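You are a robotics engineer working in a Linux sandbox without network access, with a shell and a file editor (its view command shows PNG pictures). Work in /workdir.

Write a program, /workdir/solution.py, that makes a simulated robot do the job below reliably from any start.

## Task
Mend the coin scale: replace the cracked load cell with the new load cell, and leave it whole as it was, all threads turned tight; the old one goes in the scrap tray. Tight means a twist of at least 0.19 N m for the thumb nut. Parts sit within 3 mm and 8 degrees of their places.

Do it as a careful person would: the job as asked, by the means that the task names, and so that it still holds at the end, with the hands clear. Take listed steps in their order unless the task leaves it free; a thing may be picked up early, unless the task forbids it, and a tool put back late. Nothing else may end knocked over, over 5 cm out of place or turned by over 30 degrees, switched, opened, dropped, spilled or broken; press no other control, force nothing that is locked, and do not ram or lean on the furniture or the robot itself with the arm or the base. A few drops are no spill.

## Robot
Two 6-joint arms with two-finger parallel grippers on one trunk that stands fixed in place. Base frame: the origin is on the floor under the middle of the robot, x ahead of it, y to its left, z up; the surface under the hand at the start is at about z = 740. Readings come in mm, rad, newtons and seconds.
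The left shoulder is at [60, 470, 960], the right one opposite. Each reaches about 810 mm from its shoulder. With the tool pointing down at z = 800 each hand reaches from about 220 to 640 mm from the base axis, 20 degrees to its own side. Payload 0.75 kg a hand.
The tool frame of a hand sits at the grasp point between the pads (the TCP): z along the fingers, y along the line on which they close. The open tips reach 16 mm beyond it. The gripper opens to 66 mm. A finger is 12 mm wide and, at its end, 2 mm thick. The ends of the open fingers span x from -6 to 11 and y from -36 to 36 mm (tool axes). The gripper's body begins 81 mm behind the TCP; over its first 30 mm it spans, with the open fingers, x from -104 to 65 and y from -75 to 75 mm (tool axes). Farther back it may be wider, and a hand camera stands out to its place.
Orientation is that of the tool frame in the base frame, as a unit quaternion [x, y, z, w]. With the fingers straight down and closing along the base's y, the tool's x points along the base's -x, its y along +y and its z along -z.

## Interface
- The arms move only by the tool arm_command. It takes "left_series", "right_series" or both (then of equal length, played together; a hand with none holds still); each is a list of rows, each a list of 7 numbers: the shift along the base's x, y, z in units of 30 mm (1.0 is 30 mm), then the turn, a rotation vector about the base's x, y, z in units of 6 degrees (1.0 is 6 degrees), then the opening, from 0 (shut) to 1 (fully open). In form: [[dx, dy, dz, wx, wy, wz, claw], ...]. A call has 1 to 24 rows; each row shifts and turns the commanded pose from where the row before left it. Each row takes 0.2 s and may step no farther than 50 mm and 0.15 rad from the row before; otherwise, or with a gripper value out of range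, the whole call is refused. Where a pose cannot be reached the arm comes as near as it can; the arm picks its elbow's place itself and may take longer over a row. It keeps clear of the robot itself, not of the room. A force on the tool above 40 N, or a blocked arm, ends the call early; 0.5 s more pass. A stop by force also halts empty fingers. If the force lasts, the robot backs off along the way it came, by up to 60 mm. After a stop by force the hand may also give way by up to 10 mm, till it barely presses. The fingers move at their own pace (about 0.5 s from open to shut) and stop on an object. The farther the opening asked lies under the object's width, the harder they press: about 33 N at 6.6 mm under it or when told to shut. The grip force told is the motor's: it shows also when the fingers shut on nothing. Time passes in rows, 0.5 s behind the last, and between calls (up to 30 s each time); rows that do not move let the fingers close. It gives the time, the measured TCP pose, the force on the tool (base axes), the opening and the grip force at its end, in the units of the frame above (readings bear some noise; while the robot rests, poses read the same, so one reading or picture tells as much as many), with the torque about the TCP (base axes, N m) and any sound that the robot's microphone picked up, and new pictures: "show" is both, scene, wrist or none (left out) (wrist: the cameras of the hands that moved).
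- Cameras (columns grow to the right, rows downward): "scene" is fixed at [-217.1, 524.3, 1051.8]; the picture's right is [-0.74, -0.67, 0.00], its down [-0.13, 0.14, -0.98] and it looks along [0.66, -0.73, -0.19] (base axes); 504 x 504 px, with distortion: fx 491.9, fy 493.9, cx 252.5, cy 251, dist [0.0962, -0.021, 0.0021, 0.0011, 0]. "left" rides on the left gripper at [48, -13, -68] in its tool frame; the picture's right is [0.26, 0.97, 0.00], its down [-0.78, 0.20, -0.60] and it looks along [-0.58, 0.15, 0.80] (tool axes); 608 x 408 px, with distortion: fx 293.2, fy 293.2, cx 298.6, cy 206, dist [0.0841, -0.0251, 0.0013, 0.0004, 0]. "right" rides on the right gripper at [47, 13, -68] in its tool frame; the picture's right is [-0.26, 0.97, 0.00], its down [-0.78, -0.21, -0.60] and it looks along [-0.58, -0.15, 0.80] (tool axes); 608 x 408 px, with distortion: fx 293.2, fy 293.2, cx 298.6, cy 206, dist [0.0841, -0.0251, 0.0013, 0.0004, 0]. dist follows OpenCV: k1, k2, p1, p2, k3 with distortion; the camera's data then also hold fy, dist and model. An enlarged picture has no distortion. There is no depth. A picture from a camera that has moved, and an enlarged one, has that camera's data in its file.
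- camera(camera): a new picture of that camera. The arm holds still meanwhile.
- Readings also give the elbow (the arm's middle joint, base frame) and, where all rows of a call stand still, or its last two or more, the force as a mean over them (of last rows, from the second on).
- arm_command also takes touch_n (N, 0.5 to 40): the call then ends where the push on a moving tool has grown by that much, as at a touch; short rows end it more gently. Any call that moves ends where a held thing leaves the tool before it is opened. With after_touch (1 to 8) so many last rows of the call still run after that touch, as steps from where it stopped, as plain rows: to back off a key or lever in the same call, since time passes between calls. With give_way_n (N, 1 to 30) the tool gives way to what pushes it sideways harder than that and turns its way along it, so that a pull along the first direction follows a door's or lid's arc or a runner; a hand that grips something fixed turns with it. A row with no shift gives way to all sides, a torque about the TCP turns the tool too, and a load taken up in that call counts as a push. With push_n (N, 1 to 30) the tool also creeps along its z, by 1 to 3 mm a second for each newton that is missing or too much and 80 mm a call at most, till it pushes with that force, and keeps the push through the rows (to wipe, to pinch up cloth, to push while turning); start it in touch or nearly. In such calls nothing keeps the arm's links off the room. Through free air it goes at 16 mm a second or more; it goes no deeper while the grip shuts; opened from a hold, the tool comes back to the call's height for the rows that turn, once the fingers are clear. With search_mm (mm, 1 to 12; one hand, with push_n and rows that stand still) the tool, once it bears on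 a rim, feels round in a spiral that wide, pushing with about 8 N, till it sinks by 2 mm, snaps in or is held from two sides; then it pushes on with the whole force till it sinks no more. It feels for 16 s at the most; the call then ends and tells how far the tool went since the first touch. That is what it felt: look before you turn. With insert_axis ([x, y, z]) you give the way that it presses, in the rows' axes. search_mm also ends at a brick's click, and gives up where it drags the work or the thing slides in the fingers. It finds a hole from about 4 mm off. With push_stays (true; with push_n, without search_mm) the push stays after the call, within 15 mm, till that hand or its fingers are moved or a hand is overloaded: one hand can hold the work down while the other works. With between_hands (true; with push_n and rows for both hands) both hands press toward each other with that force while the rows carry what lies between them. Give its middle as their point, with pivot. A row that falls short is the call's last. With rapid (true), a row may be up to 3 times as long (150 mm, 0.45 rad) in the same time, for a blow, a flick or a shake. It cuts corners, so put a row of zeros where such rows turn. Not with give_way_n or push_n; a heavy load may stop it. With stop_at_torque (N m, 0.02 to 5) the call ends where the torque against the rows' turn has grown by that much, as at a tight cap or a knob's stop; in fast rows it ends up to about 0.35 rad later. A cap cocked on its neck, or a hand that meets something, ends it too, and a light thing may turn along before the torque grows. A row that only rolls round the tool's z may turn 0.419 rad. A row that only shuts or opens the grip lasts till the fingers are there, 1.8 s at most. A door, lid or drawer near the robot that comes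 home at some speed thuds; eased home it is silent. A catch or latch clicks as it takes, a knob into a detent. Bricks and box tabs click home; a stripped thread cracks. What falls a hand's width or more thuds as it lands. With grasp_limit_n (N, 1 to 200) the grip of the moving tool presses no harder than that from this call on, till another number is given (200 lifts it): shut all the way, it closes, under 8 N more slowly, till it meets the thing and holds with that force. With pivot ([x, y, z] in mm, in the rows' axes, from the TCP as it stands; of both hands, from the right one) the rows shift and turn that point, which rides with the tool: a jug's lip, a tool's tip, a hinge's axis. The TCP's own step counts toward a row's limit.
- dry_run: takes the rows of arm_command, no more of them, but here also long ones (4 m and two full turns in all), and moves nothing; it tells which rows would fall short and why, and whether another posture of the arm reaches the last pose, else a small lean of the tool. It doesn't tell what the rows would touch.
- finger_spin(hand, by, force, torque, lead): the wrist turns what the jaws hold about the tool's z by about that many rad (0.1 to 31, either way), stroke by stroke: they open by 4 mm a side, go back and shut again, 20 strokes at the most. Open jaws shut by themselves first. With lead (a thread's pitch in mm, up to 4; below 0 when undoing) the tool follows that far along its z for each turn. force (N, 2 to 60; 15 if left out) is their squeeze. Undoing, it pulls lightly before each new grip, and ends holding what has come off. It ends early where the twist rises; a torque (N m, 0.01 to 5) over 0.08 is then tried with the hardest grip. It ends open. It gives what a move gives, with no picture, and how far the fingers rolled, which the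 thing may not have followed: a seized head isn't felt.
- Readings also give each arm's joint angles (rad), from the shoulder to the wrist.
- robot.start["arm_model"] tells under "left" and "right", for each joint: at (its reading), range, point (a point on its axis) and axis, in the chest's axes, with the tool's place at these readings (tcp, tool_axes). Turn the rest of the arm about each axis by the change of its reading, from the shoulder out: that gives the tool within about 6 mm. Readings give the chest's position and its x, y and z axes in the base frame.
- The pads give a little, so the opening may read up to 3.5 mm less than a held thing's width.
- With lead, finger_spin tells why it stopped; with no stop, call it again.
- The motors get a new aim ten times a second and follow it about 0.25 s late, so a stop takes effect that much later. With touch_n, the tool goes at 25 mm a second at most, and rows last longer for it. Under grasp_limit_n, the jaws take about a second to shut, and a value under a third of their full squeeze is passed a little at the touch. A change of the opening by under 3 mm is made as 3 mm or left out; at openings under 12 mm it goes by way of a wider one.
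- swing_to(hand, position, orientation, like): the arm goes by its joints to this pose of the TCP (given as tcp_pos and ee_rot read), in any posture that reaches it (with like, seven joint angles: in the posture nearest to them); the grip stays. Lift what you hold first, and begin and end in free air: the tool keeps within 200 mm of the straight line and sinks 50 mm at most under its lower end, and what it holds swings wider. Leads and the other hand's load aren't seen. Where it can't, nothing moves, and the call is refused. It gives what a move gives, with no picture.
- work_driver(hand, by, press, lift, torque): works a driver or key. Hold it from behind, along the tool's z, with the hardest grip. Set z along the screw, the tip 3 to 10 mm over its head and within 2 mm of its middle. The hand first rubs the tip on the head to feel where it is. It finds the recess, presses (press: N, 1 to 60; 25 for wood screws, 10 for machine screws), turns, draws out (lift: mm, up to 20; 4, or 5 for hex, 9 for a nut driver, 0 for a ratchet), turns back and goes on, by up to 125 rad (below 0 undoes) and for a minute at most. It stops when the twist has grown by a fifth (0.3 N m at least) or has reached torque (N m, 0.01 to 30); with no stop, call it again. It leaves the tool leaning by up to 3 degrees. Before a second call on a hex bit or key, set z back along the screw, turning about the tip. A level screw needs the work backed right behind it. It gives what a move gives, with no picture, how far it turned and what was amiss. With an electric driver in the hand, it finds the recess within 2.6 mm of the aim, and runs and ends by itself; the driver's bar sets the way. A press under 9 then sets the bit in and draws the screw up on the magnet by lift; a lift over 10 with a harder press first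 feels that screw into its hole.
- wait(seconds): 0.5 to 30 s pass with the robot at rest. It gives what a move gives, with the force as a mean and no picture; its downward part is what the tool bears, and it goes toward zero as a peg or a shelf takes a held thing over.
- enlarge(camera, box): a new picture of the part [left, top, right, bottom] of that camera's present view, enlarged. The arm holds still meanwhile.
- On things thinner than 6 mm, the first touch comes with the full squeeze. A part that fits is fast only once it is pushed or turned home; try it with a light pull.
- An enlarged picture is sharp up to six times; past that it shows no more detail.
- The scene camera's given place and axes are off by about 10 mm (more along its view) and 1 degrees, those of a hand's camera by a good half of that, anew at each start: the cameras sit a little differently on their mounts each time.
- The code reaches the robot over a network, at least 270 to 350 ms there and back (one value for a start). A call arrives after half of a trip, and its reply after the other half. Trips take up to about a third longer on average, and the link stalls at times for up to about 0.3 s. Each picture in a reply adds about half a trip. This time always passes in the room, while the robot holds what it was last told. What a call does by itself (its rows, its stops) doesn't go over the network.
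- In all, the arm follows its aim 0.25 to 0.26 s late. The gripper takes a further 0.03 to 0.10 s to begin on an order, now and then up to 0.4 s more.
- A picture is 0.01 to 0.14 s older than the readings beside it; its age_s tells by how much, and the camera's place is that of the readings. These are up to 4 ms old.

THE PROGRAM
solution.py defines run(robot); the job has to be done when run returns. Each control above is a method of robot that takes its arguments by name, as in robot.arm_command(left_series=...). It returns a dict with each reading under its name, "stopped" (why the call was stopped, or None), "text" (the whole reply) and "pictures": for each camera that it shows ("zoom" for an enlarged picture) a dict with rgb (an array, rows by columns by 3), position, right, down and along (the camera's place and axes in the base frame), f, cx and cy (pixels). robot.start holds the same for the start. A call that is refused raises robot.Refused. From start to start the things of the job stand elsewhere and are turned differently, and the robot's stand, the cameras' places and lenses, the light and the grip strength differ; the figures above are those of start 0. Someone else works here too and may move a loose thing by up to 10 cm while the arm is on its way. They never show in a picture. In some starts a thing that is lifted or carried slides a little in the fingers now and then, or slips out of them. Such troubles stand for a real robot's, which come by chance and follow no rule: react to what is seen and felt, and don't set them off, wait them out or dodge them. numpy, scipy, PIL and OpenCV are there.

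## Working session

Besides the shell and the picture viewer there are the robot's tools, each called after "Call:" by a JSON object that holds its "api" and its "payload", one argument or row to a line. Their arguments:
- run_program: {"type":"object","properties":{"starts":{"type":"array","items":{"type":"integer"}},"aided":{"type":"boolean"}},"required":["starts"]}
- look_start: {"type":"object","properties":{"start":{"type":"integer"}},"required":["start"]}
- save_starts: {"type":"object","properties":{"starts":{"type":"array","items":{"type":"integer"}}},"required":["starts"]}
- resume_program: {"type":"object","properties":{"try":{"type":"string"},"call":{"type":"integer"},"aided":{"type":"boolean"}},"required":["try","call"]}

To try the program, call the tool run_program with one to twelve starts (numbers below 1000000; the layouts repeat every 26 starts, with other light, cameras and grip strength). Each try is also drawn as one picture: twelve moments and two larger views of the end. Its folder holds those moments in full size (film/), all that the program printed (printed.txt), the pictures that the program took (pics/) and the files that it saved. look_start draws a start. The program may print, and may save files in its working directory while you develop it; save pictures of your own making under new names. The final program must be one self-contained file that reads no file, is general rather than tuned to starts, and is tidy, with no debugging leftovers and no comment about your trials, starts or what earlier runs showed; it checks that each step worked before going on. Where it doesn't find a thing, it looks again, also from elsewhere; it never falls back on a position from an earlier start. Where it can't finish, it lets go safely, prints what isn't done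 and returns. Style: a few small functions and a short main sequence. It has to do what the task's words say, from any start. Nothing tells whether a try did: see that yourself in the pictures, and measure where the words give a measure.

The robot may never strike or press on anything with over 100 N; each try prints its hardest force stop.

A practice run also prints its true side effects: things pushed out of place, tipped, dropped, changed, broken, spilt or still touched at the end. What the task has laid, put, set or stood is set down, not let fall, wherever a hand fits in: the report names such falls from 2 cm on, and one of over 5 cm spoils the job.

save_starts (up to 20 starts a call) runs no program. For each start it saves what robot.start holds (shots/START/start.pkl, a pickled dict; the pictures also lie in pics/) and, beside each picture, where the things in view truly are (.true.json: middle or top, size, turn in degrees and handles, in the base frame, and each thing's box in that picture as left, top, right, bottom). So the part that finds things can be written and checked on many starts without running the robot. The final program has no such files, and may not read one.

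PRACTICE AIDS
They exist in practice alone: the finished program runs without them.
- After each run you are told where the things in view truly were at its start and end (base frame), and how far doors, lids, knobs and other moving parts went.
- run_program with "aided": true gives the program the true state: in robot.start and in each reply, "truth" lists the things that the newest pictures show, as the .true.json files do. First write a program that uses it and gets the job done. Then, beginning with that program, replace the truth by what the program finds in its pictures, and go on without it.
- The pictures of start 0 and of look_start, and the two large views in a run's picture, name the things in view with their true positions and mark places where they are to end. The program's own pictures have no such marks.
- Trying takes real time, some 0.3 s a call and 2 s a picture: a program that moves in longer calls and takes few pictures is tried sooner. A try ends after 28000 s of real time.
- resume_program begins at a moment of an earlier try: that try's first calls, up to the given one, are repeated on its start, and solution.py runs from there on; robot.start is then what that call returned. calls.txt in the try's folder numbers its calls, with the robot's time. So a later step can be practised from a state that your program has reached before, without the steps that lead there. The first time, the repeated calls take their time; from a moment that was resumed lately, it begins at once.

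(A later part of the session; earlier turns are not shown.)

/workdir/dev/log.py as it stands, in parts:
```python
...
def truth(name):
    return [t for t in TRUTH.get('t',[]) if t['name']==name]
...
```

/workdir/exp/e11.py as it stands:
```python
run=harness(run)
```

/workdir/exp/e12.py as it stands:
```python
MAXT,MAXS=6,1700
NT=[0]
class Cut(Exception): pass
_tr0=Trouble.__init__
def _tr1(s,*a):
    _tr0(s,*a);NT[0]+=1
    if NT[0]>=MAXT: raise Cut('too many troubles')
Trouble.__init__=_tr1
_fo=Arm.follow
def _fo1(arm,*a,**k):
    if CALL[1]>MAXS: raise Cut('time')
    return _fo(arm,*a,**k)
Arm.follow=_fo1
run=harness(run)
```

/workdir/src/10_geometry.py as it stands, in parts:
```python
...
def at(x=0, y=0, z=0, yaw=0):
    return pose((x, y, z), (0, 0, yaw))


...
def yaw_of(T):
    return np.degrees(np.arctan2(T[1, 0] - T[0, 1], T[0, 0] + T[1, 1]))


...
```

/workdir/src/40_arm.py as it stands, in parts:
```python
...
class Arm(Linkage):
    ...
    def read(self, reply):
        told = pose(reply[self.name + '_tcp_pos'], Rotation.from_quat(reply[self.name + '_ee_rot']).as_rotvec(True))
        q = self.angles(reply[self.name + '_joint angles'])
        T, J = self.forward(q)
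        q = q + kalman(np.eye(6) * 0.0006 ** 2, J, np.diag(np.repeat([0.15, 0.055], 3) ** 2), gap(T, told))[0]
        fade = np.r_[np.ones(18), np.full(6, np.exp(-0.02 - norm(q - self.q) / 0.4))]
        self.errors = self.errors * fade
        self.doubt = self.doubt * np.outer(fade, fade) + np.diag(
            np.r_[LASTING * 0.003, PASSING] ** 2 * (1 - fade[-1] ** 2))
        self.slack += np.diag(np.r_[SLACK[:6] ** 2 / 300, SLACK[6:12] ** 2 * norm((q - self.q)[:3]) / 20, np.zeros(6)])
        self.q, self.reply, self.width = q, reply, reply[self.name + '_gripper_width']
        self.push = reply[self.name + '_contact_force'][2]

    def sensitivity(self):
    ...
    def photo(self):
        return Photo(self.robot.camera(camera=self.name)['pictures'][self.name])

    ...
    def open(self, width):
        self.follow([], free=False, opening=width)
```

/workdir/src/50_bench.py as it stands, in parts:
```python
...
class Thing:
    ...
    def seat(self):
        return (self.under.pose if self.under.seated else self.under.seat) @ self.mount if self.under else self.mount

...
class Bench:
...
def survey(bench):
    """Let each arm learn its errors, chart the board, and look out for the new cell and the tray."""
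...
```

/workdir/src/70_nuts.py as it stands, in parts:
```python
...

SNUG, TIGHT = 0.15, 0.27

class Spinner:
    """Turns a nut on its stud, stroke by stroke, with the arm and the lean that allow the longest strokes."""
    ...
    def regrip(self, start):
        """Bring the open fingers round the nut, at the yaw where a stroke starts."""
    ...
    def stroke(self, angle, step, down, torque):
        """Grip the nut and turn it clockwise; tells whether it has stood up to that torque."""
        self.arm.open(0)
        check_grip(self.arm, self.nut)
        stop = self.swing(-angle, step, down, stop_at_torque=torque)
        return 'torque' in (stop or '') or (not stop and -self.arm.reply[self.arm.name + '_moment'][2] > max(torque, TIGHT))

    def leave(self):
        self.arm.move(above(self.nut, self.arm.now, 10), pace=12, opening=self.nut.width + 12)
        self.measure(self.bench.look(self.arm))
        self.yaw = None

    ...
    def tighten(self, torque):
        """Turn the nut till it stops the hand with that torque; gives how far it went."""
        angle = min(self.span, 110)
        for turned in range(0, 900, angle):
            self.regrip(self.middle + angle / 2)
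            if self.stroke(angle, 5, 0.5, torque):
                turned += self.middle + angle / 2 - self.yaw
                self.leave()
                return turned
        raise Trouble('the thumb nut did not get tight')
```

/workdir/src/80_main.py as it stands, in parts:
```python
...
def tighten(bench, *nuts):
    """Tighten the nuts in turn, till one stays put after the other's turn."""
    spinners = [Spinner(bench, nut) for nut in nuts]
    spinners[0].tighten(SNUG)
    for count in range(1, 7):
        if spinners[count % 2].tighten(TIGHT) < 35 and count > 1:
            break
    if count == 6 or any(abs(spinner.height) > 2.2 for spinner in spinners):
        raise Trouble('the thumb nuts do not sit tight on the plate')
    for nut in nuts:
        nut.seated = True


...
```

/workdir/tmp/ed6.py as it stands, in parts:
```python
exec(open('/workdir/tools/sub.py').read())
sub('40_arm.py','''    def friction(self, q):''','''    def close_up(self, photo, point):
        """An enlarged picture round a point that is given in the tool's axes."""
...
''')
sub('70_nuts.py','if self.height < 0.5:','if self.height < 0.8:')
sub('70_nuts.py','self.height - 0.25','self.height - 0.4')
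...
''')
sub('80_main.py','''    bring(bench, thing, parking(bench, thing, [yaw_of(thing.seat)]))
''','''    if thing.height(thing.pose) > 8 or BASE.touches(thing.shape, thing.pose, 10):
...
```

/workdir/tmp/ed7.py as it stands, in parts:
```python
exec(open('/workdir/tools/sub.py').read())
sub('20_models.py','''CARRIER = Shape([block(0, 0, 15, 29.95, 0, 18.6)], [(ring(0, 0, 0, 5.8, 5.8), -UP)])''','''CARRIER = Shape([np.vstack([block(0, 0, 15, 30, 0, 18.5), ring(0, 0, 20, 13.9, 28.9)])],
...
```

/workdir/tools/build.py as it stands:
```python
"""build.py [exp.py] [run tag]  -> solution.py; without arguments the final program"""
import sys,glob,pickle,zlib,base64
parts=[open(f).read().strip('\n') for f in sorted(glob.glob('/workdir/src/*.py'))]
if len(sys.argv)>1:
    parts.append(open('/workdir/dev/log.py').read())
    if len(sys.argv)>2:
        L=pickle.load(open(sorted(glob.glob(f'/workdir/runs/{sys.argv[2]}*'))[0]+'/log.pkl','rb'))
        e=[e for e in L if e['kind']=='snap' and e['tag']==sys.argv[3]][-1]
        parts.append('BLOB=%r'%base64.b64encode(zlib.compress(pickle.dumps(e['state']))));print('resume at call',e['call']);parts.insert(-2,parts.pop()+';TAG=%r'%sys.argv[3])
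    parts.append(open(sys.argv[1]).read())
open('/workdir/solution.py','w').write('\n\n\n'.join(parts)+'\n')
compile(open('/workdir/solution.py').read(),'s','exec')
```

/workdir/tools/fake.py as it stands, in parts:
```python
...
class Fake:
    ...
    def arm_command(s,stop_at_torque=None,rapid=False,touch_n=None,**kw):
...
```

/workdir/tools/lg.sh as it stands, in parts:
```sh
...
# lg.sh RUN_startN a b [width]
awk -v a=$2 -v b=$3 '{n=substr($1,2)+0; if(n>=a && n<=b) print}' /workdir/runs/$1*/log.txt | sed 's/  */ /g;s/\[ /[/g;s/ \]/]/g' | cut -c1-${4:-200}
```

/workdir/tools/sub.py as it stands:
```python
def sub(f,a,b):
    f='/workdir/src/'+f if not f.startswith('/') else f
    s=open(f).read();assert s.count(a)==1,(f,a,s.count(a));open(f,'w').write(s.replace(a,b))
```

```bash
cd /workdir && cat > exp/e14.py <<'E'
def nuts_now(arm):
    arm.photo();return ' '.join('%d:%s'%(t['centre'][0],t['yaw']) for t in truth('thumb nut'))+' plate '+' '.join('%s %s'%(t['tilt'],t['foot_top_z']) for t in truth('clamp plate'))
def creep(arm,d,n,limit,every=1):
    for k in range(n):
        arm.read(arm.robot.arm_command(**{arm.name+'_series':[[0,0,0,0,0,d/6,0]]}));arm.aim[:3,:3]=at(yaw=d)[:3,:3]@arm.aim[:3,:3]
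        over=abs(arm.moment[2])>limit
        print('  d',d,'yaw %.1f'%yaw_of(arm.now),'Mz %.2f'%arm.moment[2],'w',arm.width,nuts_now(arm) if k%every==0 or over else '',flush=True)
        if over: break
def probe(bench,nut,*runs):
    s=Spinner(bench,nut);s.regrip(s.middle+120);s.arm.open(0);print('PROBE',nut.seat[0,3],'yaw %.1f'%yaw_of(s.arm.now),nuts_now(s.arm))
    for r in runs: creep(s.arm,*r)
    s.leave();print('left',nuts_now(s.arm))
_stroke=Spinner.stroke
def stroke(s,*a):
    b=nuts_now(s.arm);y=s.yaw;r=_stroke(s,*a);print('STROKE',s.nut.seat[0,3],a,r,'hand %.1f'%(s.yaw-y),'Mz',s.arm.moment[2],b,'->',nuts_now(s.arm),flush=True);return r
Spinner.stroke=stroke
@harness
def run(robot):
    bench=Bench(robot);survey(bench);near,far=bench.nuts
    tighten(bench,near,far)
    probe(bench,far,(-1,14,0.6),(1,24,0.7),(4,10,0.7),(-4,22,0.5))
    probe(bench,near,(1,14,0.6),(-1,24,0.6))
E
python3 tools/build.py exp/e14.py 027_start64 s10
```

```text
resume at call 356
```

Call:
{"api": "resume_program", "payload": {
  "try": "027_start64",
  "call": 356,
  "aided": true
}}

```text
start 64: the program ran to its end; ended at 979 s after 277 calls; force stops 0; side effects: none; picture: runs/028_start64/film.png
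truly, at the start (base frame, mm): new load cell middle [426.0, 277.0, 765.0], turned -121.0 degrees; clamp plate middle [458.0, 102.0, 803.0], turned -90.0 degrees; scoop carrier middle [458.0, 5.0, 809.0], turned -90.0 degrees; coin scoop middle [458.0, 5.0, 825.0], turned -90.0 degrees; thumb nut middle [430.0, 102.0, 814.0], turned -90.0 degrees; thumb nut middle [486.0, 102.0, 814.0], turned -90.0 degrees; cracked load cell middle [458.0, 57.0, 793.0], turned -90.0 degrees; scrap top [343.0, -220.0, 753.0], turned -90.0 degrees; scrap tray middle [343.0, -220.0, 764.0], turned -90.0 degrees; coin scale base middle [458.0, 30.0, 783.0], turned -90.0 degrees; repair job board middle [413.0, 30.0, 747.0], turned -90.0 degrees; leaflet middle [707.0, 129.0, 873.0], turned -97.0 degrees
truly, at the end (base frame, mm): new load cell middle [458.0, 57.0, 793.0], turned -90.0 degrees; clamp plate middle [458.0, 102.0, 803.0], turned -90.0 degrees; scoop carrier middle [456.0, 190.0, 759.0], turned -90.0 degrees; coin scoop middle [326.0, 148.0, 762.0], turned -90.0 degrees; thumb nut middle [430.0, 102.0, 814.0], turned 81.0 degrees; thumb nut middle [486.0, 102.0, 814.0], turned 127.0 degrees; cracked load cell middle [345.0, -223.0, 769.0], turned -91.0 degrees; scrap top [344.0, -220.0, 753.0], turned -90.0 degrees; coin scale base middle [458.0, 30.0, 783.0], turned -90.0 degrees; repair job board middle [413.0, 30.0, 747.0], turned -90.0 degrees; leaflet middle [707.0, 129.0, 873.0], turned -97.0 degrees; scrap tray middle [344.0, -220.0, 764.0], turned -90.0 degrees
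8.0]
  d 1 yaw -162.8 Mz -0.33 w 24.8 430:82.0 486:127.0 plate 0 [799.0, 808.0]
  d 1 yaw -169.0 Mz -0.28 w 24.8 430:82.0 486:127.0 plate 0 [799.0, 808.0]
  d 1 yaw -172.0 Mz -0.31 w 24.7 430:83.0 486:127.0 plate 0 [799.0, 808.0]
  d 1 yaw -170.6 Mz -0.13 w 24.6 430:83.0 486:127.0 plate 0 [799.0, 808.0]
  d 1 yaw -179.5 Mz -0.13 w 24.4 430:83.0 486:127.0 plate 0 [799.0, 808.0]
  d 1 yaw 167.8 Mz -0.14 w 24.4 430:83.0 486:127.0 plate 0 [799.0, 808.0]
  d 1 yaw -176.2 Mz -0.15 w 24.3 430:83.0 486:127.0 plate 0 [799.0, 808.0]
  d 1 yaw 169.2 Mz -0.20 w 24.2 430:83.0 486:127.0 plate 0 [799.0, 808.0]
  d 1 yaw 178.7 Mz -0.21 w 24.2 430:83.0 486:127.0 plate 0 [799.0, 808.0]
  d -1 yaw 179.6 Mz 0.02 w 24.2 430:83.0 486:127.0 plate 0 [799.0, 808.0]
  d -1 yaw 177.4 Mz 0.38 w 24.2 430:83.0 486:127.0 plate 0 [799.0, 808.0]
  d -1 yaw 151.2 Mz 0.38 w 24.2 430:83.0 486:127.0 plate 0 [799.0, 808.0]
  d -1 yaw 153.0 Mz 0.46 w 24.2 430:83.0 486:127.0 plate 0 [799.0, 808.0]
  d -1 yaw 154.0 Mz 0.46 w 24.3 430:82.0 486:127.0 plate 0 [799.0, 808.0]
  d -1 yaw 155.6 Mz 0.47 w 24.3 430:82.0 486:127.0 plate 0 [799.0, 808.0]
  d -1 yaw 155.5 Mz 0.44 w 24.4 430:82.0 486:127.0 plate 0 [799.0, 808.0]
  d -1 yaw 146.3 Mz 0.47 w 24.4 430:82.0 486:127.0 plate 0 [799.0, 808.0]
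  d -1 yaw 143.4 Mz 0.45 w 24.4 430:82.0 486:127.0 plate 0 [799.0, 808.0]
  d -1 yaw 142.9 Mz 0.42 w 24.4 430:82.0 486:127.0 plate 0 [799.0, 808.0]
  d -1 yaw 136.5 Mz 0.39 w 24.4 430:81.0 486:127.0 plate 0 [799.0, 808.0]
  d -1 yaw 139.0 Mz 0.15 w 24.3 430:81.0 486:127.0 plate 0 [799.0, 808.0]
  d -1 yaw 134.8 Mz 0.20 w 24.3 430:81.0 486:127.0 plate 0 [799.0, 808.0]
  d -1 yaw 136.9 Mz 0.26 w 24.2 430:81.0 486:127.0 plate 0 [799.0, 808.0]
  d -1 yaw 135.7 Mz 0.18 w 24.1 430:81.0 486:127.0 plate 0 [799.0, 808.0]
  d -1 yaw 135.9 Mz 0.20 w 23.9 430:81.0 486:127.0 plate 0 [799.0, 808.0]
  d -1 yaw 139.2 Mz 0.24 w 23.9 430:81.0 486:127.0 plate 0 [799.0, 808.0]
  d -1 yaw 127.7 Mz 0.25 w 23.8 430:81.0 486:127.0 plate 0 [799.0, 808.0]
  d -1 yaw 127.5 Mz 0.25 w 23.7 430:81.0 486:127.0 plate 0 [799.0, 808.0]
  d -1 yaw 119.4 Mz 0.31 w 23.7 430:81.0 486:127.0 plate 0 [799.0, 808.0]
  d -1 yaw 119.9 Mz 0.29 w 23.7 430:81.0 486:127.0 plate 0 [799.0, 808.0]
  d -1 yaw 109.6 Mz 0.29 w 23.7 430:81.0 486:127.0 plate 0 [799.0, 808.0]
  d -1 yaw 108.7 Mz 0.34 w 23.7 430:81.0 486:127.0 plate 0 [799.0, 808.0]
  d -1 yaw 106.4 Mz 0.35 w 23.7 430:81.0 486:127.0 plate 0 [799.0, 808.0]
left 430:81.0 486:127.0 plate 0 [799.0, 808.0]
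```

```bash
cd /workdir; head -90 runs/028_start64/printed.txt | sed 's/plate 0 \[799.0, 808.0\]//g;s/yaw [-0-9.]* //' | cut -c1-150
```

```text
STROKE -28.0 (110, 5, 0.5, 0.15) True hand -54.6 Mz -0.16 431:135.0 487:-79.0  -> 431:81.0 487:-79.0 plate 1 [799.0, 808.0]
STROKE 28.0 (110, 5, 0.5, 0.27) False hand -109.2 Mz 0.29 431:81.0 487:-79.0 plate 1 [799.0, 808.0] -> 431:81.0 487:171.0 
STROKE 28.0 (110, 5, 0.5, 0.27) True hand -39.3 Mz -0.26 431:81.0 487:171.0  -> 431:81.0 487:146.0 
STROKE -28.0 (110, 5, 0.5, 0.27) True hand -11.6 Mz -0.24 431:81.0 487:147.0  -> 431:81.0 487:147.0 
PROBE 28.0 430:81.0 486:147.0 
  d -1 Mz 0.26 w 24.8 430:81.0 486:147.0 
  d -1 Mz 0.26 w 24.8 430:81.0 486:146.0 
  d -1 Mz 0.27 w 24.8 430:81.0 486:146.0 
  d -1 Mz 0.24 w 24.8 430:81.0 486:146.0 
  d -1 Mz 0.25 w 24.7 430:81.0 486:146.0 
  d -1 Mz 0.29 w 24.7 430:81.0 486:146.0 
  d -1 Mz 0.21 w 24.6 430:81.0 486:146.0 
  d -1 Mz 0.20 w 24.6 430:81.0 486:145.0 
  d -1 Mz 0.21 w 24.4 430:81.0 486:145.0 
  d -1 Mz 0.19 w 24.4 430:81.0 486:145.0 
  d -1 Mz 0.18 w 24.4 430:81.0 486:145.0 
  d -1 Mz 0.19 w 24.3 430:81.0 486:145.0 
  d -1 Mz 0.22 w 24.3 430:81.0 486:145.0 
  d -1 Mz 0.30 w 24.3 430:81.0 486:145.0 
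  d 1 Mz 0.00 w 24.3 430:81.0 486:145.0 
  d 1 Mz -0.27 w 24.3 430:81.0 486:145.0 
  d 1 Mz -0.28 w 24.3 430:81.0 486:146.0 
  d 1 Mz -0.30 w 24.3 430:81.0 486:147.0 
  d 1 Mz -0.29 w 24.3 430:81.0 486:148.0 
  d 1 Mz -0.30 w 24.3 430:81.0 486:149.0 
  d 1 Mz -0.28 w 24.3 430:81.0 486:150.0 
  d 1 Mz -0.29 w 24.3 430:81.0 486:151.0 
  d 1 Mz -0.31 w 24.3 430:81.0 486:152.0 
  d 1 Mz -0.31 w 24.3 430:81.0 486:153.0 
  d 1 Mz -0.22 w 24.3 430:81.0 486:154.0 
  d 1 Mz -0.28 w 24.3 430:81.0 486:155.0 
  d 1 Mz -0.28 w 24.3 430:81.0 486:156.0 
  d 1 Mz -0.32 w 24.3 430:81.0 486:157.0 
  d 1 Mz -0.24 w 24.3 430:81.0 486:158.0 
  d 1 Mz -0.28 w 24.3 430:81.0 486:159.0 
  d 1 Mz -0.26 w 24.3 430:81.0 486:160.0 
  d 1 Mz -0.26 w 24.3 430:81.0 486:161.0 
  d 1 Mz -0.26 w 24.3 430:81.0 486:162.0 
  d 1 Mz -0.25 w 24.3 430:81.0 486:163.0 
  d 1 Mz -0.27 w 24.3 430:81.0 486:164.0 
  d 1 Mz -0.25 w 24.3 430:81.0 486:165.0 
  d 1 Mz -0.24 w 24.3 430:81.0 486:166.0 
  d 1 Mz -0.24 w 24.3 430:81.0 486:167.0 
  d 4 Mz -0.25 w 24.3 430:81.0 486:171.0 
  d 4 Mz -0.22 w 24.3 430:81.0 486:175.0 
  d 4 Mz -0.24 w 24.3 430:81.0 486:179.0 
  d 4 Mz -0.24 w 24.3 430:81.0 486:-177.0 
  d 4 Mz -0.15 w 24.3 430:81.0 486:-173.0 
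  d 4 Mz -0.16 w 24.3 430:81.0 486:-169.0 
  d 4 Mz -0.18 w 24.3 430:81.0 486:-165.0 
  d 4 Mz -0.16 w 24.3 430:81.0 486:-161.0 
  d 4 Mz -0.17 w 24.3 430:81.0 486:-157.0 
  d 4 Mz -0.15 w 24.3 430:81.0 486:-153.0 
  d -4 Mz 0.18 w 24.3 430:81.0 486:-155.0 
  d -4 Mz 0.17 w 24.3 430:81.0 486:-159.0 
  d -4 Mz 0.24 w 24.2 430:81.0 486:-163.0 
  d -4 Mz 0.20 w 24.2 430:81.0 486:-167.0 
  d -4 Mz 0.23 w 24.2 430:81.0 486:-171.0 
  d -4 Mz 0.20 w 24.2 430:81.0 486:-175.0 
  d -4 Mz 0.26 w 24.2 430:81.0 486:-179.0 
  d -4 Mz 0.25 w 24.2 430:81.0 486:178.0 
  d -4 Mz 0.23 w 24.2 430:81.0 486:174.0 
  d -4 Mz 0.26 w 24.1 430:81.0 486:170.0 
  d -4 Mz 0.33 w 24.1 430:81.0 486:167.0 
  d -4 Mz 0.30 w 24.1 430:81.0 486:163.0 
  d -4 Mz 0.36 w 24.1 430:81.0 486:159.0 
  d -4 Mz 0.32 w 24.1 430:81.0 486:155.0 
  d -4 Mz 0.40 w 24.1 430:81.0 486:151.0 
  d -4 Mz 0.42 w 24.1 430:81.0 486:148.0 
  d -4 Mz 0.40 w 24.1 430:81.0 486:144.0 
  d -4 Mz 0.42 w 24.2 430:81.0 486:141.0 
  d -4 Mz 0.44 w 24.2 430:81.0 486:137.0 
  d -4 Mz 0.50 w 24.2 430:81.0 486:134.0 
  d -4 Mz 0.48 w 24.3 430:81.0 486:131.0 
  d -4 Mz 0.54 w 24.3 430:81.0 486:127.0 
left 430:81.0 486:127.0 
PROBE -28.0 430:81.0 486:127.0 
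  d 1 Mz -0.29 w 24.8 430:81.0 486:127.0 
  d 1 Mz -0.36 w 24.8 430:81.0 486:127.0 
  d 1 Mz -0.34 w 24.8 430:81.0 486:127.0 
  d 1 Mz -0.35 w 24.8 430:82.0 486:127.0 
  d 1 Mz -0.34 w 24.8 430:82.0 486:127.0 
  d 1 Mz -0.33 w 24.8 430:82.0 486:127.0 
  d 1 Mz -0.28 w 24.8 430:82.0 486:127.0 
  d 1 Mz -0.31 w 24.7 430:83.0 486:127.0 
  d 1 Mz -0.13 w 24.6 430:83.0 486:127.0 
  d 1 Mz -0.13 w 24.4 430:83.0 486:127.0 
  d 1 Mz -0.14 w 24.4 430:83.0 486:127.0 
  d 1 Mz -0.15 w 24.3 430:83.0 486:127.0 
  d 1 Mz -0.20 w 24.2 430:83.0 486:127.0 
```

```bash
cd /workdir && for d in runs/02[0457]_*; do echo -n "$(basename $d | cut -c10-):"; grep -h "open .* 0 -> 2[345]\." $d/log.txt | awk '{print $8}' | sort -n | awk '{a[NR]=$1} END {printf "%s ", a[int((NR+1)/2)]}'; done; echo; for d in runs/027_*; do grep -B1 "SWING 30 step 5" $d/log.txt | grep -o "M \[.*\] w [0-9.]*" | awk '{printf "%s ", $(NF-2)}'; echo -n " | "; done; echo; for d in runs/02[57]_*; do echo -n "$(basename $d | cut -c10-): "; grep -h -B1 "SWING -[0-9]* step 5 " $d/log.txt | grep " move " | sed 's/.* M \[\(.*\)\] w [0-9.]* {.stop_at_torque.: \([0-9.]*\)} *\(stopped in row \([0-9]*\)\)\?.*/\1 \2 \4/' | awk '{printf "[%s %s r%s] ", $4,$3,$5}'; echo; done
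```

```text
40:33.1 41:32.9 42:32.9 43: 44: 45: 46: 47: 48:33.1 49:33.0 50: 51:32.9 41:33.1 43:32.8 44: 46:32.9 52:32.9 53:32.8 54:32.9 55:33.0 56:33.0 57:33.0 58:33.0 59:33.1 60:32.9 61:32.9 62:32.9 63:32.9 64:32.8 65:33.1 66:32.9 67:32.9 68:33.0 69:33.1 70:33.0 71:33.1 72:33.0 73:33.1 74:33.0 75:32.9 
-0.22] -0.12]  | -0.15] -0.05]  | -0.21] -0.07] -0.08]  | ] -0.14] -0.13]  | -0.31] -0.17] -0.09] -0.08]  | ] -0.09] -0.24] -0.06] -0.06]  | -0.35] -0.29] -0.07]  | -0.33] -0.05] -0.09] -0.06] ]  | -0.36] -0.12] -0.05] -0.09] -0.09] -0.04]  | -0.34] -0.19]  | -0.22] ]  | -0.27] ] ] -0.08]  | 
52: [0.15 -0.22 r3] [0.27 0.15 r] [0.27 0.24 r] [0.27 -0.22 r5] [0.27 -0.23 r3] 
53: [0.15 -0.35 r3] [0.27 -0.3 r14] [0.27 -0.21 r3] 
54: 
55: [0.15 -0.25 r3] [0.27 -0.25 r8] [0.27 -0.3 r3] 
56: 
57: [0.15 0.07 r] [0.15 0.14 r] [0.15 -0.12 r20] [0.27 0.16 r] [0.27 -0.23 r21] [0.27 -0.15 r3] 
58: [0.15 -0.22 r3] [0.27 -0.33 r20] [0.27 -0.3 r5] 
59: 
60: 
61: [0.15 -0.24 r6] [0.27 -0.25 r4] [0.27 -0.26 r9] [0.27 -0.26 r3] 
62: [0.15 -0.28 r3] [0.27 -0.26 r14] [0.27 -0.26 r3] 
63: 
64: [0.15 -0.15 r12] [0.27 0.32 r] [0.27 -0.3 r10] [0.27 -0.21 r3] 
65: [0.15 -0.1 r3] [0.27 0.33 r] [0.27 -0.16 r13] [0.27 -0.21 r3] 
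66: [0.15 0.13 r] [0.15 0.09 r] [0.15 -0.18 r12] [0.27 -0.29 r21] [0.27 -0.2 r5] 
67: [0.15 0.15 r] [0.15 -0.21 r6] [0.27 -0.07 r23] [0.27 -0.23 r7] 
68: [0.15 -0.14 r4] [0.27 0.14 r] [0.27 -0.3 r22] [0.27 -0.28 r3] 
69: [0.15 -0.2 r22] [0.27 0.18 r] [0.27 -0.19 r15] [0.27 -0.26 r3] 
70: [0.15 -0.2 r11] [0.27 0.24 r] [0.27 0.26 r] [0.27 -0.29 r3] [0.27 -0.22 r6] 
71: [0.15 -0.34 r3] [0.27 0.15 r] [0.27 0.49 r] [0.27 -0.23 r17] [0.27 -0.26 r3] 
72: [0.15 -0.16 r7] [0.27 0.25 r] [0.27 -0.23 r9] [0.27 -0.28 r5] 
73: [0.15 0.1 r] [0.15 0.14 r] [0.15 -0.22 r19] [0.27 0.28 r] [0.27 -0.27 r12] [0.27 -0.25 r4] 
74: [0.15 0.12 r] [0.15 -0.22 r7] [0.27 -0.35 r22] [0.27 -0.25 r4] 
75: [0.15 -0.22 r4] [0.27 -0.21 r21] [0.27 -0.27 r4] 
```

```bash
cd /workdir && python3 - <<'E'
exec(open('tools/sub.py').read())
sub('70_nuts.py',"SNUG, TIGHT = 0.15, 0.27","SNUG, TIGHT, FRICTION = 0.15, 0.3, 0.12")
sub('70_nuts.py',"""        return 'torque' in (stop or '') or (not stop and -self.arm.reply[self.arm.name + '_moment'][2] > max(torque, TIGHT))
""","""        return 'torque' in stop if stop else self.arm.twist > torque + FRICTION
""")
sub('40_arm.py',"        self.push = reply[self.name + '_contact_force'][2]\n","        self.push, self.twist = reply[self.name + '_contact_force'][2], reply[self.name + '_moment'][2]\n")
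sub('70_nuts.py','''        """Turn the nut till it stops the hand with that torque; gives how far it went."""''','''        """Turn the nut till it stops the hand with that torque, less where the pads keep slipping; gives how far it went."""''')
sub('70_nuts.py',"if self.stroke(angle, 5, 0.5, torque):","if self.stroke(angle, 5, 0.5, torque * (1 - turned / 4000)):")
sub('80_main.py',"    if count == 6 or any(abs(spinner.height) > 2.2 for spinner in spinners):","    if any(abs(spinner.height) > 2.2 for spinner in spinners):")
E
grep -n "moment" tools/fake.py | cut -c1-200; python3 tools/build.py exp/e11.py && tools/fakes.sh 0 2 6 13 | cut -c1-200 | tail -20
```

```text
Trouble: the scoop carrier does not sit right.
0 OK 993s calls 475 cpu 9 max 0 [(-0.09), (-0.08)]
2 OK 1193s calls 574 cpu 14 max 5 [(-0.1), (-0.1)]
13 OK 768s calls 394 cpu 8 max 1 [(-0.09), (-0.09)]
Trouble: the clamp plate does not sit right.
6 [('cell', ([-117., -250., 4.]), 0), ('cell', ([-2., 27., 28.]), 0), ('plate', ([-0., 72., 50.]), 90), ('nut', ([-28., 72., 59.]), 126), ('nut', ([28., 72., 59.]), 154), ('carrier', ([ -1., -25., 50.
```

```bash
cd /workdir && sed -i '1s/.*/MAXT,MAXS=7,1900/' exp/e12.py && python3 tools/build.py exp/e12.py && cp -r src old/src_j
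```

```text
(no output)
```

Call:
{"api": "run_program", "payload": {
  "starts": [76,77,78,79,80,81,82,83,84,85,86,88]
}}

```text
start 76: the program ran to its end; ended at 1157 s after 537 calls; force stops 0; side effects: none; picture: runs/029_start76/film.png
truly, at the start (base frame, mm): new load cell middle [302.0, 184.0, 765.0], turned 38.0 degrees; clamp plate middle [458.0, 52.0, 803.0], turned -90.0 degrees; coin scoop middle [458.0, -45.0, 825.0], turned -90.0 degrees; thumb nut middle [430.0, 52.0, 814.0], turned -90.0 degrees; thumb nut middle [486.0, 52.0, 814.0], turned -90.0 degrees; cracked load cell middle [458.0, 7.0, 793.0], turned -90.0 degrees; scrap top [343.0, -270.0, 753.0], turned -90.0 degrees; coin scale base middle [458.0, -20.0, 783.0], turned -90.0 degrees; repair job board middle [413.0, -20.0, 747.0], turned -90.0 degrees; scrap tray middle [343.0, -270.0, 764.0], turned -90.0 degrees; leaflet middle [704.0, 0.0, 873.0], turned -97.0 degrees
truly, at the end (base frame, mm): new load cell middle [459.0, 7.0, 793.0], turned -90.0 degrees; clamp plate middle [459.0, 52.0, 803.0], turned -90.0 degrees; coin scoop middle [459.0, -44.0, 825.0], turned -91.0 degrees; thumb nut middle [432.0, 52.0, 814.0], turned 48.0 degrees; thumb nut middle [488.0, 52.0, 815.0], turned 71.0 degrees; cracked load cell middle [346.0, -270.0, 769.0], turned -90.0 degrees; scrap top [344.0, -270.0, 753.0], turned -90.0 degrees; scrap tray middle [344.0, -270.0, 764.0], turned -90.0 degrees
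Trouble: the clamp plate is not in the fingers.
Trouble: the thumb nut does not lie as it did.

start 77: the program ran to its end; ended at 1108 s after 515 calls; force stops 0; side effects: none; picture: runs/029_start77/film.png
truly, at the start (base frame, mm): new load cell middle [413.0, 191.0, 765.0], turned -87.0 degrees; clamp plate middle [458.0, 52.0, 803.0], turned -90.0 degrees; coin scoop middle [458.0, -45.0, 825.0], turned -90.0 degrees; thumb nut middle [430.0, 52.0, 814.0], turned -90.0 degrees; thumb nut middle [486.0, 52.0, 814.0], turned -90.0 degrees; cracked load cell middle [458.0, 7.0, 793.0], turned -90.0 degrees; scrap top [343.0, -270.0, 753.0], turned -90.0 degrees; coin scale base middle [458.0, -20.0, 783.0], turned -90.0 degrees; scrap tray middle [343.0, -270.0, 764.0], turned -90.0 degrees; repair job board middle [413.0, -20.0, 747.0], turned -90.0 degrees
truly, at the end (base frame, mm): new load cell middle [461.0, 5.0, 793.0], turned -91.0 degrees; clamp plate middle [462.0, 49.0, 803.0], turned -90.0 degrees; coin scoop middle [462.0, -47.0, 825.0], turned -91.0 degrees; thumb nut middle [434.0, 50.0, 814.0], turned 89.0 degrees; thumb nut middle [490.0, 49.0, 815.0], turned -143.0 degrees; cracked load cell middle [345.0, -272.0, 769.0], turned -90.0 degrees; scrap top [345.0, -272.0, 753.0], turned -90.0 degrees; scrap tray middle [345.0, -272.0, 764.0], turned -90.0 degrees
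Trouble: the new load cell does not lie as it did.

start 78: the program ran to its end; ended at 982 s after 487 calls; force stops 0; side effects: none; picture: runs/029_start78/film.png
truly, at the start (base frame, mm): new load cell middle [348.0, 221.0, 769.0], turned -78.0 degrees; clamp plate middle [458.0, 52.0, 803.0], turned -90.0 degrees; coin scoop middle [458.0, -45.0, 825.0], turned -90.0 degrees; thumb nut middle [430.0, 52.0, 814.0], turned -90.0 degrees; thumb nut middle [486.0, 52.0, 814.0], turned -90.0 degrees; cracked load cell middle [458.0, 7.0, 793.0], turned -90.0 degrees; scrap top [343.0, -270.0, 753.0], turned -90.0 degrees; scrap tray middle [343.0, -270.0, 764.0], turned -90.0 degrees; coin scale base middle [458.0, -20.0, 783.0], turned -90.0 degrees; repair job board middle [413.0, -20.0, 747.0], turned -90.0 degrees; leaflet middle [700.0, -14.0, 873.0], turned -86.0 degrees; duster middle [718.0, -348.0, 761.0], its own corners [[657.0, -375.0, 741.0], [623.0, -299.0, 744.0], [732.0, -399.0, 782.0], [773.0, -432.0, 741.0]], 21% lying open
truly, at the end (base frame, mm): new load cell middle [457.0, 7.0, 793.0], turned -90.0 degrees; clamp plate middle [457.0, 52.0, 803.0], turned -90.0 degrees; coin scoop middle [458.0, -44.0, 825.0], turned -91.0 degrees; thumb nut middle [430.0, 52.0, 814.0], turned 38.0 degrees; thumb nut middle [486.0, 52.0, 815.0], turned 109.0 degrees; cracked load cell middle [344.0, -272.0, 769.0], turned -90.0 degrees; scrap top [343.0, -270.0, 753.0], turned -90.0 degrees; scrap tray middle [343.0, -270.0, 764.0], turned -90.0 degrees

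start 79: the program ran to its end; ended at 921 s after 450 calls; force stops 0; side effects: none; picture: runs/029_start79/film.png
truly, at the start (base frame, mm): new load cell middle [344.0, 306.0, 765.0], turned -174.0 degrees; clamp plate middle [508.0, 152.0, 803.0], turned -90.0 degrees; scoop carrier middle [508.0, 55.0, 809.0], turned -90.0 degrees; coin scoop middle [508.0, 55.0, 825.0], turned -90.0 degrees; thumb nut middle [480.0, 152.0, 814.0], turned -90.0 degrees; thumb nut middle [536.0, 152.0, 814.0], turned -90.0 degrees; cracked load cell middle [508.0, 107.0, 793.0], turned -90.0 degrees; scrap top [393.0, -170.0, 753.0], turned -90.0 degrees; scrap tray middle [393.0, -170.0, 764.0], turned -90.0 degrees; repair job board middle [463.0, 80.0, 747.0], turned -90.0 degrees; coin scale base middle [508.0, 80.0, 783.0], turned -90.0 degrees
truly, at the end (base frame, mm): new load cell middle [510.0, 106.0, 793.0], turned -90.0 degrees; clamp plate middle [509.0, 152.0, 803.0], turned -90.0 degrees; scoop carrier middle [510.0, 54.0, 809.0], turned -91.0 degrees; coin scoop middle [510.0, 53.0, 825.0], turned -91.0 degrees; thumb nut middle [482.0, 152.0, 814.0], turned 40.0 degrees; thumb nut middle [538.0, 151.0, 815.0], turned -153.0 degrees; cracked load cell middle [394.0, -170.0, 769.0], turned -91.0 degrees; scrap tray middle [394.0, -170.0, 764.0], turned -90.0 degrees

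start 80: the program ran to its end; ended at 1392 s after 681 calls; force stops 0; side effects: none; picture: runs/029_start80/film.png
truly, at the start (base frame, mm): new load cell middle [494.0, 94.0, 765.0], turned -79.0 degrees; clamp plate middle [508.0, -48.0, 803.0], turned -90.0 degrees; coin scoop middle [508.0, -145.0, 825.0], turned -90.0 degrees; thumb nut middle [480.0, -48.0, 814.0], turned -90.0 degrees; thumb nut middle [536.0, -48.0, 814.0], turned -90.0 degrees; cracked load cell middle [508.0, -93.0, 793.0], turned -90.0 degrees; scrap top [393.0, -370.0, 753.0], turned -90.0 degrees; scrap tray middle [393.0, -370.0, 764.0], turned -90.0 degrees; repair job board middle [463.0, -120.0, 747.0], turned -90.0 degrees; coin scale base middle [508.0, -120.0, 783.0], turned -90.0 degrees
truly, at the end (base frame, mm): new load cell middle [508.0, -91.0, 793.0], turned -90.0 degrees; clamp plate middle [508.0, -46.0, 803.0], turned -90.0 degrees; scoop carrier middle [509.0, -143.0, 809.0], turned -90.0 degrees; coin scoop middle [509.0, -143.0, 825.0], turned -90.0 degrees; thumb nut middle [480.0, -46.0, 814.0], turned 21.0 degrees; thumb nut middle [536.0, -46.0, 814.0], turned 122.0 degrees; cracked load cell middle [393.0, -369.0, 769.0], turned -90.0 degrees; scrap top [394.0, -369.0, 753.0], turned -90.0 degrees; scrap tray middle [394.0, -369.0, 764.0], turned -90.0 degrees; repair job board middle [464.0, -119.0, 747.0], turned -90.0 degrees
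Trouble: the new load cell is not in the fingers.

start 81: the program ran to its end; ended at 904 s after 455 calls; force stops 0; side effects: none; picture: runs/029_start81/film.png
truly, at the start (base frame, mm): new load cell middle [441.0, 256.0, 765.0], turned -151.0 degrees; clamp plate middle [458.0, 102.0, 803.0], turned -90.0 degrees; coin scoop middle [458.0, 5.0, 825.0], turned -90.0 degrees; thumb nut middle [430.0, 102.0, 814.0], turned -90.0 degrees; thumb nut middle [486.0, 102.0, 814.0], turned -90.0 degrees; cracked load cell middle [458.0, 57.0, 793.0], turned -90.0 degrees; scrap top [343.0, -220.0, 753.0], turned -90.0 degrees; scrap tray middle [343.0, -220.0, 764.0], turned -90.0 degrees; repair job board middle [413.0, 30.0, 747.0], turned -90.0 degrees; coin scale base middle [458.0, 30.0, 783.0], turned -90.0 degrees; leaflet middle [712.0, 79.0, 873.0], turned -88.0 degrees
truly, at the end (base frame, mm): new load cell middle [459.0, 57.0, 793.0], turned -91.0 degrees; clamp plate middle [460.0, 101.0, 803.0], turned -91.0 degrees; scoop carrier middle [458.0, 5.0, 809.0], turned -91.0 degrees; coin scoop middle [459.0, 5.0, 825.0], turned -91.0 degrees; thumb nut middle [431.0, 102.0, 814.0], turned 100.0 degrees; thumb nut middle [487.0, 102.0, 814.0], turned 120.0 degrees; cracked load cell middle [343.0, -221.0, 769.0], turned 89.0 degrees; scrap top [344.0, -220.0, 753.0], turned -90.0 degrees; scrap tray middle [344.0, -220.0, 764.0], turned -90.0 degrees
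Trouble: the clamp plate is not in the fingers.

start 82: the program ran to its end; ended at 1331 s after 615 calls; force stops 0; side effects: none; picture: runs/029_start82/film.png
truly, at the start (base frame, mm): new load cell middle [466.0, 110.0, 765.0], turned -66.0 degrees; clamp plate middle [508.0, -48.0, 803.0], turned -90.0 degrees; coin scoop middle [508.0, -145.0, 825.0], turned -90.0 degrees; thumb nut middle [480.0, -48.0, 814.0], turned -90.0 degrees; thumb nut middle [536.0, -48.0, 814.0], turned -90.0 degrees; cracked load cell middle [508.0, -93.0, 793.0], turned -90.0 degrees; scrap top [393.0, -370.0, 753.0], turned -90.0 degrees; repair job board middle [463.0, -120.0, 747.0], turned -90.0 degrees; coin scale base middle [508.0, -120.0, 783.0], turned -90.0 degrees; scrap tray middle [393.0, -370.0, 764.0], turned -90.0 degrees; leaflet middle [743.0, -81.0, 873.0], turned -91.0 degrees
truly, at the end (base frame, mm): new load cell middle [507.0, -92.0, 793.0], turned -89.0 degrees; clamp plate middle [507.0, -47.0, 803.0], turned -90.0 degrees; scoop carrier middle [508.0, -143.0, 809.0], turned -90.0 degrees; coin scoop middle [509.0, -143.0, 825.0], turned -90.0 degrees; thumb nut middle [479.0, -47.0, 814.0], turned -29.0 degrees; thumb nut middle [535.0, -46.0, 815.0], turned 93.0 degrees; cracked load cell middle [393.0, -368.0, 769.0], turned -90.0 degrees; scrap top [394.0, -369.0, 753.0], turned -90.0 degrees; scrap tray middle [394.0, -369.0, 764.0], turned -90.0 degrees
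Trouble: the new load cell does not lie as it did.

start 83: the program ran to its end; ended at 1355 s after 613 calls; force stops 0; side effects: none; picture: runs/029_start83/film.png
truly, at the start (base frame, mm): new load cell middle [468.0, 210.0, 765.0], turned 108.0 degrees; clamp plate middle [458.0, 52.0, 803.0], turned -90.0 degrees; scoop carrier middle [458.0, -45.0, 809.0], turned -90.0 degrees; coin scoop middle [458.0, -45.0, 825.0], turned -90.0 degrees; thumb nut middle [430.0, 52.0, 814.0], turned -90.0 degrees; thumb nut middle [486.0, 52.0, 814.0], turned -90.0 degrees; cracked load cell middle [458.0, 7.0, 793.0], turned -90.0 degrees; scrap top [343.0, -270.0, 753.0], turned -90.0 degrees; coin scale base middle [458.0, -20.0, 783.0], turned -90.0 degrees; repair job board middle [413.0, -20.0, 747.0], turned -90.0 degrees; scrap tray middle [343.0, -270.0, 764.0], turned -90.0 degrees; leaflet middle [697.0, 58.0, 873.0], turned -95.0 degrees
truly, at the end (base frame, mm): new load cell middle [460.0, 5.0, 793.0], turned -91.0 degrees; clamp plate middle [460.0, 50.0, 803.0], turned -90.0 degrees; thumb nut middle [432.0, 51.0, 814.0], turned 32.0 degrees; thumb nut middle [488.0, 50.0, 815.0], turned -131.0 degrees; cracked load cell middle [345.0, -273.0, 769.0], turned -91.0 degrees; scrap top [344.0, -270.0, 753.0], turned -90.0 degrees; scrap tray middle [344.0, -270.0, 764.0], turned -90.0 degrees
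Trouble: the clamp plate is not in the fingers.
Trouble: the thumb nut is not in the fingers.

start 84: the program ran to its end; ended at 1404 s after 655 calls; force stops 0; side effects: none; picture: runs/029_start84/film.png
truly, at the start (base frame, mm): new load cell middle [370.0, 145.0, 765.0], turned -12.0 degrees; clamp plate middle [458.0, 2.0, 803.0], turned -90.0 degrees; scoop carrier middle [458.0, -95.0, 809.0], turned -90.0 degrees; coin scoop middle [458.0, -95.0, 825.0], turned -90.0 degrees; thumb nut middle [430.0, 2.0, 814.0], turned -90.0 degrees; thumb nut middle [486.0, 2.0, 814.0], turned -90.0 degrees; cracked load cell middle [458.0, -43.0, 793.0], turned -90.0 degrees; scrap top [343.0, -320.0, 753.0], turned -90.0 degrees; scrap tray middle [343.0, -320.0, 764.0], turned -90.0 degrees; repair job board middle [413.0, -70.0, 747.0], turned -90.0 degrees; coin scale base middle [458.0, -70.0, 783.0], turned -90.0 degrees
truly, at the end (base frame, mm): new load cell middle [459.0, -42.0, 793.0], turned -89.0 degrees; clamp plate middle [458.0, 2.0, 803.0], turned -90.0 degrees; scoop carrier middle [459.0, -93.0, 809.0], turned -89.0 degrees; coin scoop middle [460.0, -93.0, 825.0], turned -89.0 degrees; thumb nut middle [430.0, 3.0, 814.0], turned -6.0 degrees; thumb nut middle [486.0, 3.0, 814.0], turned 49.0 degrees; cracked load cell middle [345.0, -318.0, 769.0], turned -90.0 degrees; scrap top [344.0, -320.0, 753.0], turned -90.0 degrees; scrap tray middle [344.0, -320.0, 764.0], turned -90.0 degrees
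Trouble: the thumb nut does not lie as it did.

start 85: the program ran to its end; ended at 1067 s after 525 calls; force stops 0; side effects: none; picture: runs/029_start85/film.png
truly, at the start (base frame, mm): new load cell middle [383.0, 193.0, 765.0], turned 149.0 degrees; clamp plate middle [458.0, 52.0, 803.0], turned -90.0 degrees; scoop carrier middle [458.0, -45.0, 809.0], turned -90.0 degrees; coin scoop middle [458.0, -45.0, 825.0], turned -90.0 degrees; thumb nut middle [430.0, 52.0, 814.0], turned -90.0 degrees; thumb nut middle [486.0, 52.0, 814.0], turned -90.0 degrees; cracked load cell middle [458.0, 7.0, 793.0], turned -90.0 degrees; scrap top [343.0, -270.0, 753.0], turned -90.0 degrees; coin scale base middle [458.0, -20.0, 783.0], turned -90.0 degrees; repair job board middle [413.0, -20.0, 747.0], turned -90.0 degrees; scrap tray middle [343.0, -270.0, 764.0], turned -90.0 degrees; leaflet middle [691.0, -19.0, 873.0], turned -90.0 degrees
truly, at the end (base frame, mm): new load cell middle [460.0, 6.0, 793.0], turned -90.0 degrees; clamp plate middle [459.0, 51.0, 803.0], turned -91.0 degrees; coin scoop middle [461.0, -45.0, 825.0], turned -90.0 degrees; thumb nut middle [431.0, 51.0, 814.0], turned 19.0 degrees; thumb nut middle [487.0, 51.0, 815.0], turned 79.0 degrees; cracked load cell middle [342.0, -269.0, 769.0], turned 90.0 degrees; scrap top [344.0, -270.0, 753.0], turned -90.0 degrees; scrap tray middle [344.0, -270.0, 764.0], turned -90.0 degrees

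start 86: the program ran to its end; ended at 1400 s after 664 calls; force stops 0; side effects: none; picture: runs/029_start86/film.png
truly, at the start (base frame, mm): new load cell middle [450.0, 160.0, 765.0], turned 87.0 degrees; clamp plate middle [458.0, 2.0, 803.0], turned -90.0 degrees; coin scoop middle [458.0, -95.0, 825.0], turned -90.0 degrees; thumb nut middle [430.0, 2.0, 814.0], turned -90.0 degrees; thumb nut middle [486.0, 2.0, 814.0], turned -90.0 degrees; cracked load cell middle [458.0, -43.0, 793.0], turned -90.0 degrees; scrap top [343.0, -320.0, 753.0], turned -90.0 degrees; scrap tray middle [343.0, -320.0, 764.0], turned -90.0 degrees; coin scale base middle [458.0, -70.0, 783.0], turned -90.0 degrees; repair job board middle [413.0, -70.0, 747.0], turned -90.0 degrees; leaflet middle [697.0, -94.0, 873.0], turned -90.0 degrees
truly, at the end (base frame, mm): new load cell middle [458.0, -43.0, 793.0], turned -90.0 degrees; clamp plate middle [457.0, 2.0, 803.0], turned -90.0 degrees; coin scoop middle [458.0, -94.0, 825.0], turned -89.0 degrees; thumb nut middle [429.0, 2.0, 814.0], turned -174.0 degrees; thumb nut middle [485.0, 3.0, 814.0], turned 111.0 degrees; cracked load cell middle [343.0, -322.0, 769.0], turned -90.0 degrees; scrap top [344.0, -320.0, 753.0], turned -90.0 degrees; scrap tray middle [344.0, -320.0, 764.0], turned -90.0 degrees

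start 88: the program ran to its end; ended at 1365 s after 650 calls; force stops 0; side effects: none; picture: runs/029_start88/film.png
truly, at the start (base frame, mm): new load cell middle [407.0, 176.0, 765.0], turned 33.0 degrees; clamp plate middle [458.0, 2.0, 803.0], turned -90.0 degrees; scoop carrier middle [458.0, -95.0, 809.0], turned -90.0 degrees; coin scoop middle [458.0, -95.0, 825.0], turned -90.0 degrees; thumb nut middle [430.0, 2.0, 814.0], turned -90.0 degrees; thumb nut middle [486.0, 2.0, 814.0], turned -90.0 degrees; cracked load cell middle [458.0, -43.0, 793.0], turned -90.0 degrees; scrap top [343.0, -320.0, 753.0], turned -90.0 degrees; scrap tray middle [343.0, -320.0, 764.0], turned -90.0 degrees; coin scale base middle [458.0, -70.0, 783.0], turned -90.0 degrees; repair job board middle [413.0, -70.0, 747.0], turned -90.0 degrees; duster middle [718.0, -398.0, 761.0], its own corners [[657.0, -425.0, 741.0], [623.0, -349.0, 744.0], [732.0, -449.0, 782.0], [773.0, -482.0, 741.0]], 21% lying open; leaflet middle [702.0, -39.0, 873.0], turned -87.0 degrees
truly, at the end (base frame, mm): new load cell middle [457.0, -43.0, 793.0], turned -90.0 degrees; clamp plate middle [457.0, 2.0, 803.0], turned -90.0 degrees; scoop carrier middle [457.0, -95.0, 809.0], turned -90.0 degrees; coin scoop middle [458.0, -94.0, 825.0], turned -90.0 degrees; thumb nut middle [429.0, 2.0, 814.0], turned 92.0 degrees; thumb nut middle [485.0, 2.0, 815.0], turned 153.0 degrees; cracked load cell middle [344.0, -318.0, 769.0], turned -90.0 degrees; scrap top [343.0, -320.0, 753.0], turned -90.0 degrees; scrap tray middle [343.0, -320.0, 764.0], turned -90.0 degrees
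```

```bash
cd /workdir; for s in 76 77 78 79 80 81 82 83 84 85 86 88; do echo -n "$s: "; grep -h "DONE\|snapshot s0" runs/029_start$s/log.txt | sed 's/\[[0-9]* \([0-9]*\)s\].*/\1/' | awk '{printf "%4d ", $1-p; p=$1} END {printf " "}'; grep -h "TIGHT" runs/029_start$s/log.txt | awk '{printf "(%s %s h%s) ", $4,$7,$9}'; echo; done; grep -H TROUBLE runs/029_*/log.txt | cut -c6-190; tail -4 runs/029_start83/log.txt | cut -c1-200
```

```text
76:   94   28   28  109  191   23   34   51   99  184  164   64   37   46  (-28.0 2 h0.86) (28.0 215 h-0.02) (-28.0 6 h0.97) 
77:   92   28   28  100  203   25   37   94   30  171  113  103   38   40  (-28.0 96 h0.76) (28.0 463 h1.22) (-28.0 19 h0.66) 
78:   87   27   24   99  175   24   33   43   31  175  117   66   39   37  (-28.0 6 h0.80) (28.0 228 h0.17) (-28.0 10 h0.51) 
79:   95   26   22   98   98   25   61   44   37  109  110  112   37   42  (-28.0 197 h-0.02) (28.0 262 h0.03) (-28.0 44 h0.71) (28.0 16 h0.08) 
80:   82   25   25  190  242   23   30  138   38  246  217   56   45   30  (-28.0 95 h0.34) (28.0 76 h0.35) (-28.0 3 h0.04) 
81:   89   28   30   94   96   23   40   46  102  116  109   55   37   34  (-28.0 76 h0.03) (28.0 89 h0.51) (-28.0 16 h-0.11) 
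82:   81   26   24  183  231   26   29  140   34  220  186   78   36   32  (-28.0 136 h0.22) (28.0 214 h0.04) (-28.0 2 h0.46) 
83:   94   27   25  104  204   22   35   58   90  409  108  105   36   33  (-28.0 339 h0.17) (28.0 207 h0.09) (-28.0 25 h0.26) 
84:   90   27   25  200  244   28   37   80   48  221  260   58   40   41  (-28.0 12 h0.85) (28.0 160 h0.52) (-28.0 2 h0.45) 
85:   92   30   24  109  198   22   36   46   34  180  143   78   36   34  (-28.0 83 h-0.02) (28.0 227 h-0.40) (-28.0 9 h0.13) 
86:   88   27   27  213  234   31   37   79   42  215  242   85   37   38  (-28.0 149 h-0.15) (28.0 158 h0.24) (-28.0 12 h0.11) 
88:   88   27   26  214  234   29   35   77   43  231  209   77   38   31  (-28.0 118 h-0.22) (28.0 153 h0.29) (-28.0 7 h0.26) 
029_start76/log.txt:[255 577s] TROUBLE the clamp plate is not in the fingers ['seat_on', 'hover', 'travel', 'check_move', 'check_grip', 'lose', '_tr1']
029_start76/log.txt:[380 846s] TROUBLE the thumb nut does not lie as it did ['put_on', 'take', 'reach_for', '<lambda>', 'spot_lying', 'lose', '_tr1']
029_start77/log.txt:[228 527s] TROUBLE the new load cell does not lie as it did ['bring', 'take', 'reach_for', '<lambda>', 'spot_lying', 'lose', '_tr1']
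029_start80/log.txt:[279 639s] TROUBLE the new load cell is not in the fingers ['lift', 'draw_up', 'go', 'check_move', 'check_grip', 'lose', '_tr1']
029_start81/log.txt:[217 460s] TROUBLE the clamp plate is not in the fingers ['lift', 'draw_up', 'go', 'check_move', 'check_grip', 'lose', '_tr1']
029_start82/log.txt:[274 643s] TROUBLE the new load cell does not lie as it did ['bring', 'take', 'reach_for', '<lambda>', 'spot_lying', 'lose', '_tr1']
029_start83/log.txt:[260 584s] TROUBLE the clamp plate is not in the fingers ['lift', 'draw_up', 'go', 'check_move', 'check_grip', 'lose', '_tr1']
029_start83/log.txt:[305 676s] TROUBLE the thumb nut is not in the fingers ['put_on', 'hover', 'travel', 'check_move', 'check_grip', 'lose', '_tr1']
029_start84/log.txt:[457 1003s] TROUBLE the thumb nut does not lie as it did ['put_on', 'take', 'reach_for', '<lambda>', 'spot_lying', 'lose', '_tr1']
[612 1350s] === snapshot s13
[612 1350s] DONE 13 refit coin scoop
[613 1355s] move right 17 to [-167.17 -444.45  221.01] err [ 0.81 -1.17  0.7  -0.02 -0.3   0.15] bend 2.05 F [ 4.7 -0.1  0.2] M [-0.07 -0.1  -0.05] w 66.1  
[613 1355s] cpu 148.147697983
```

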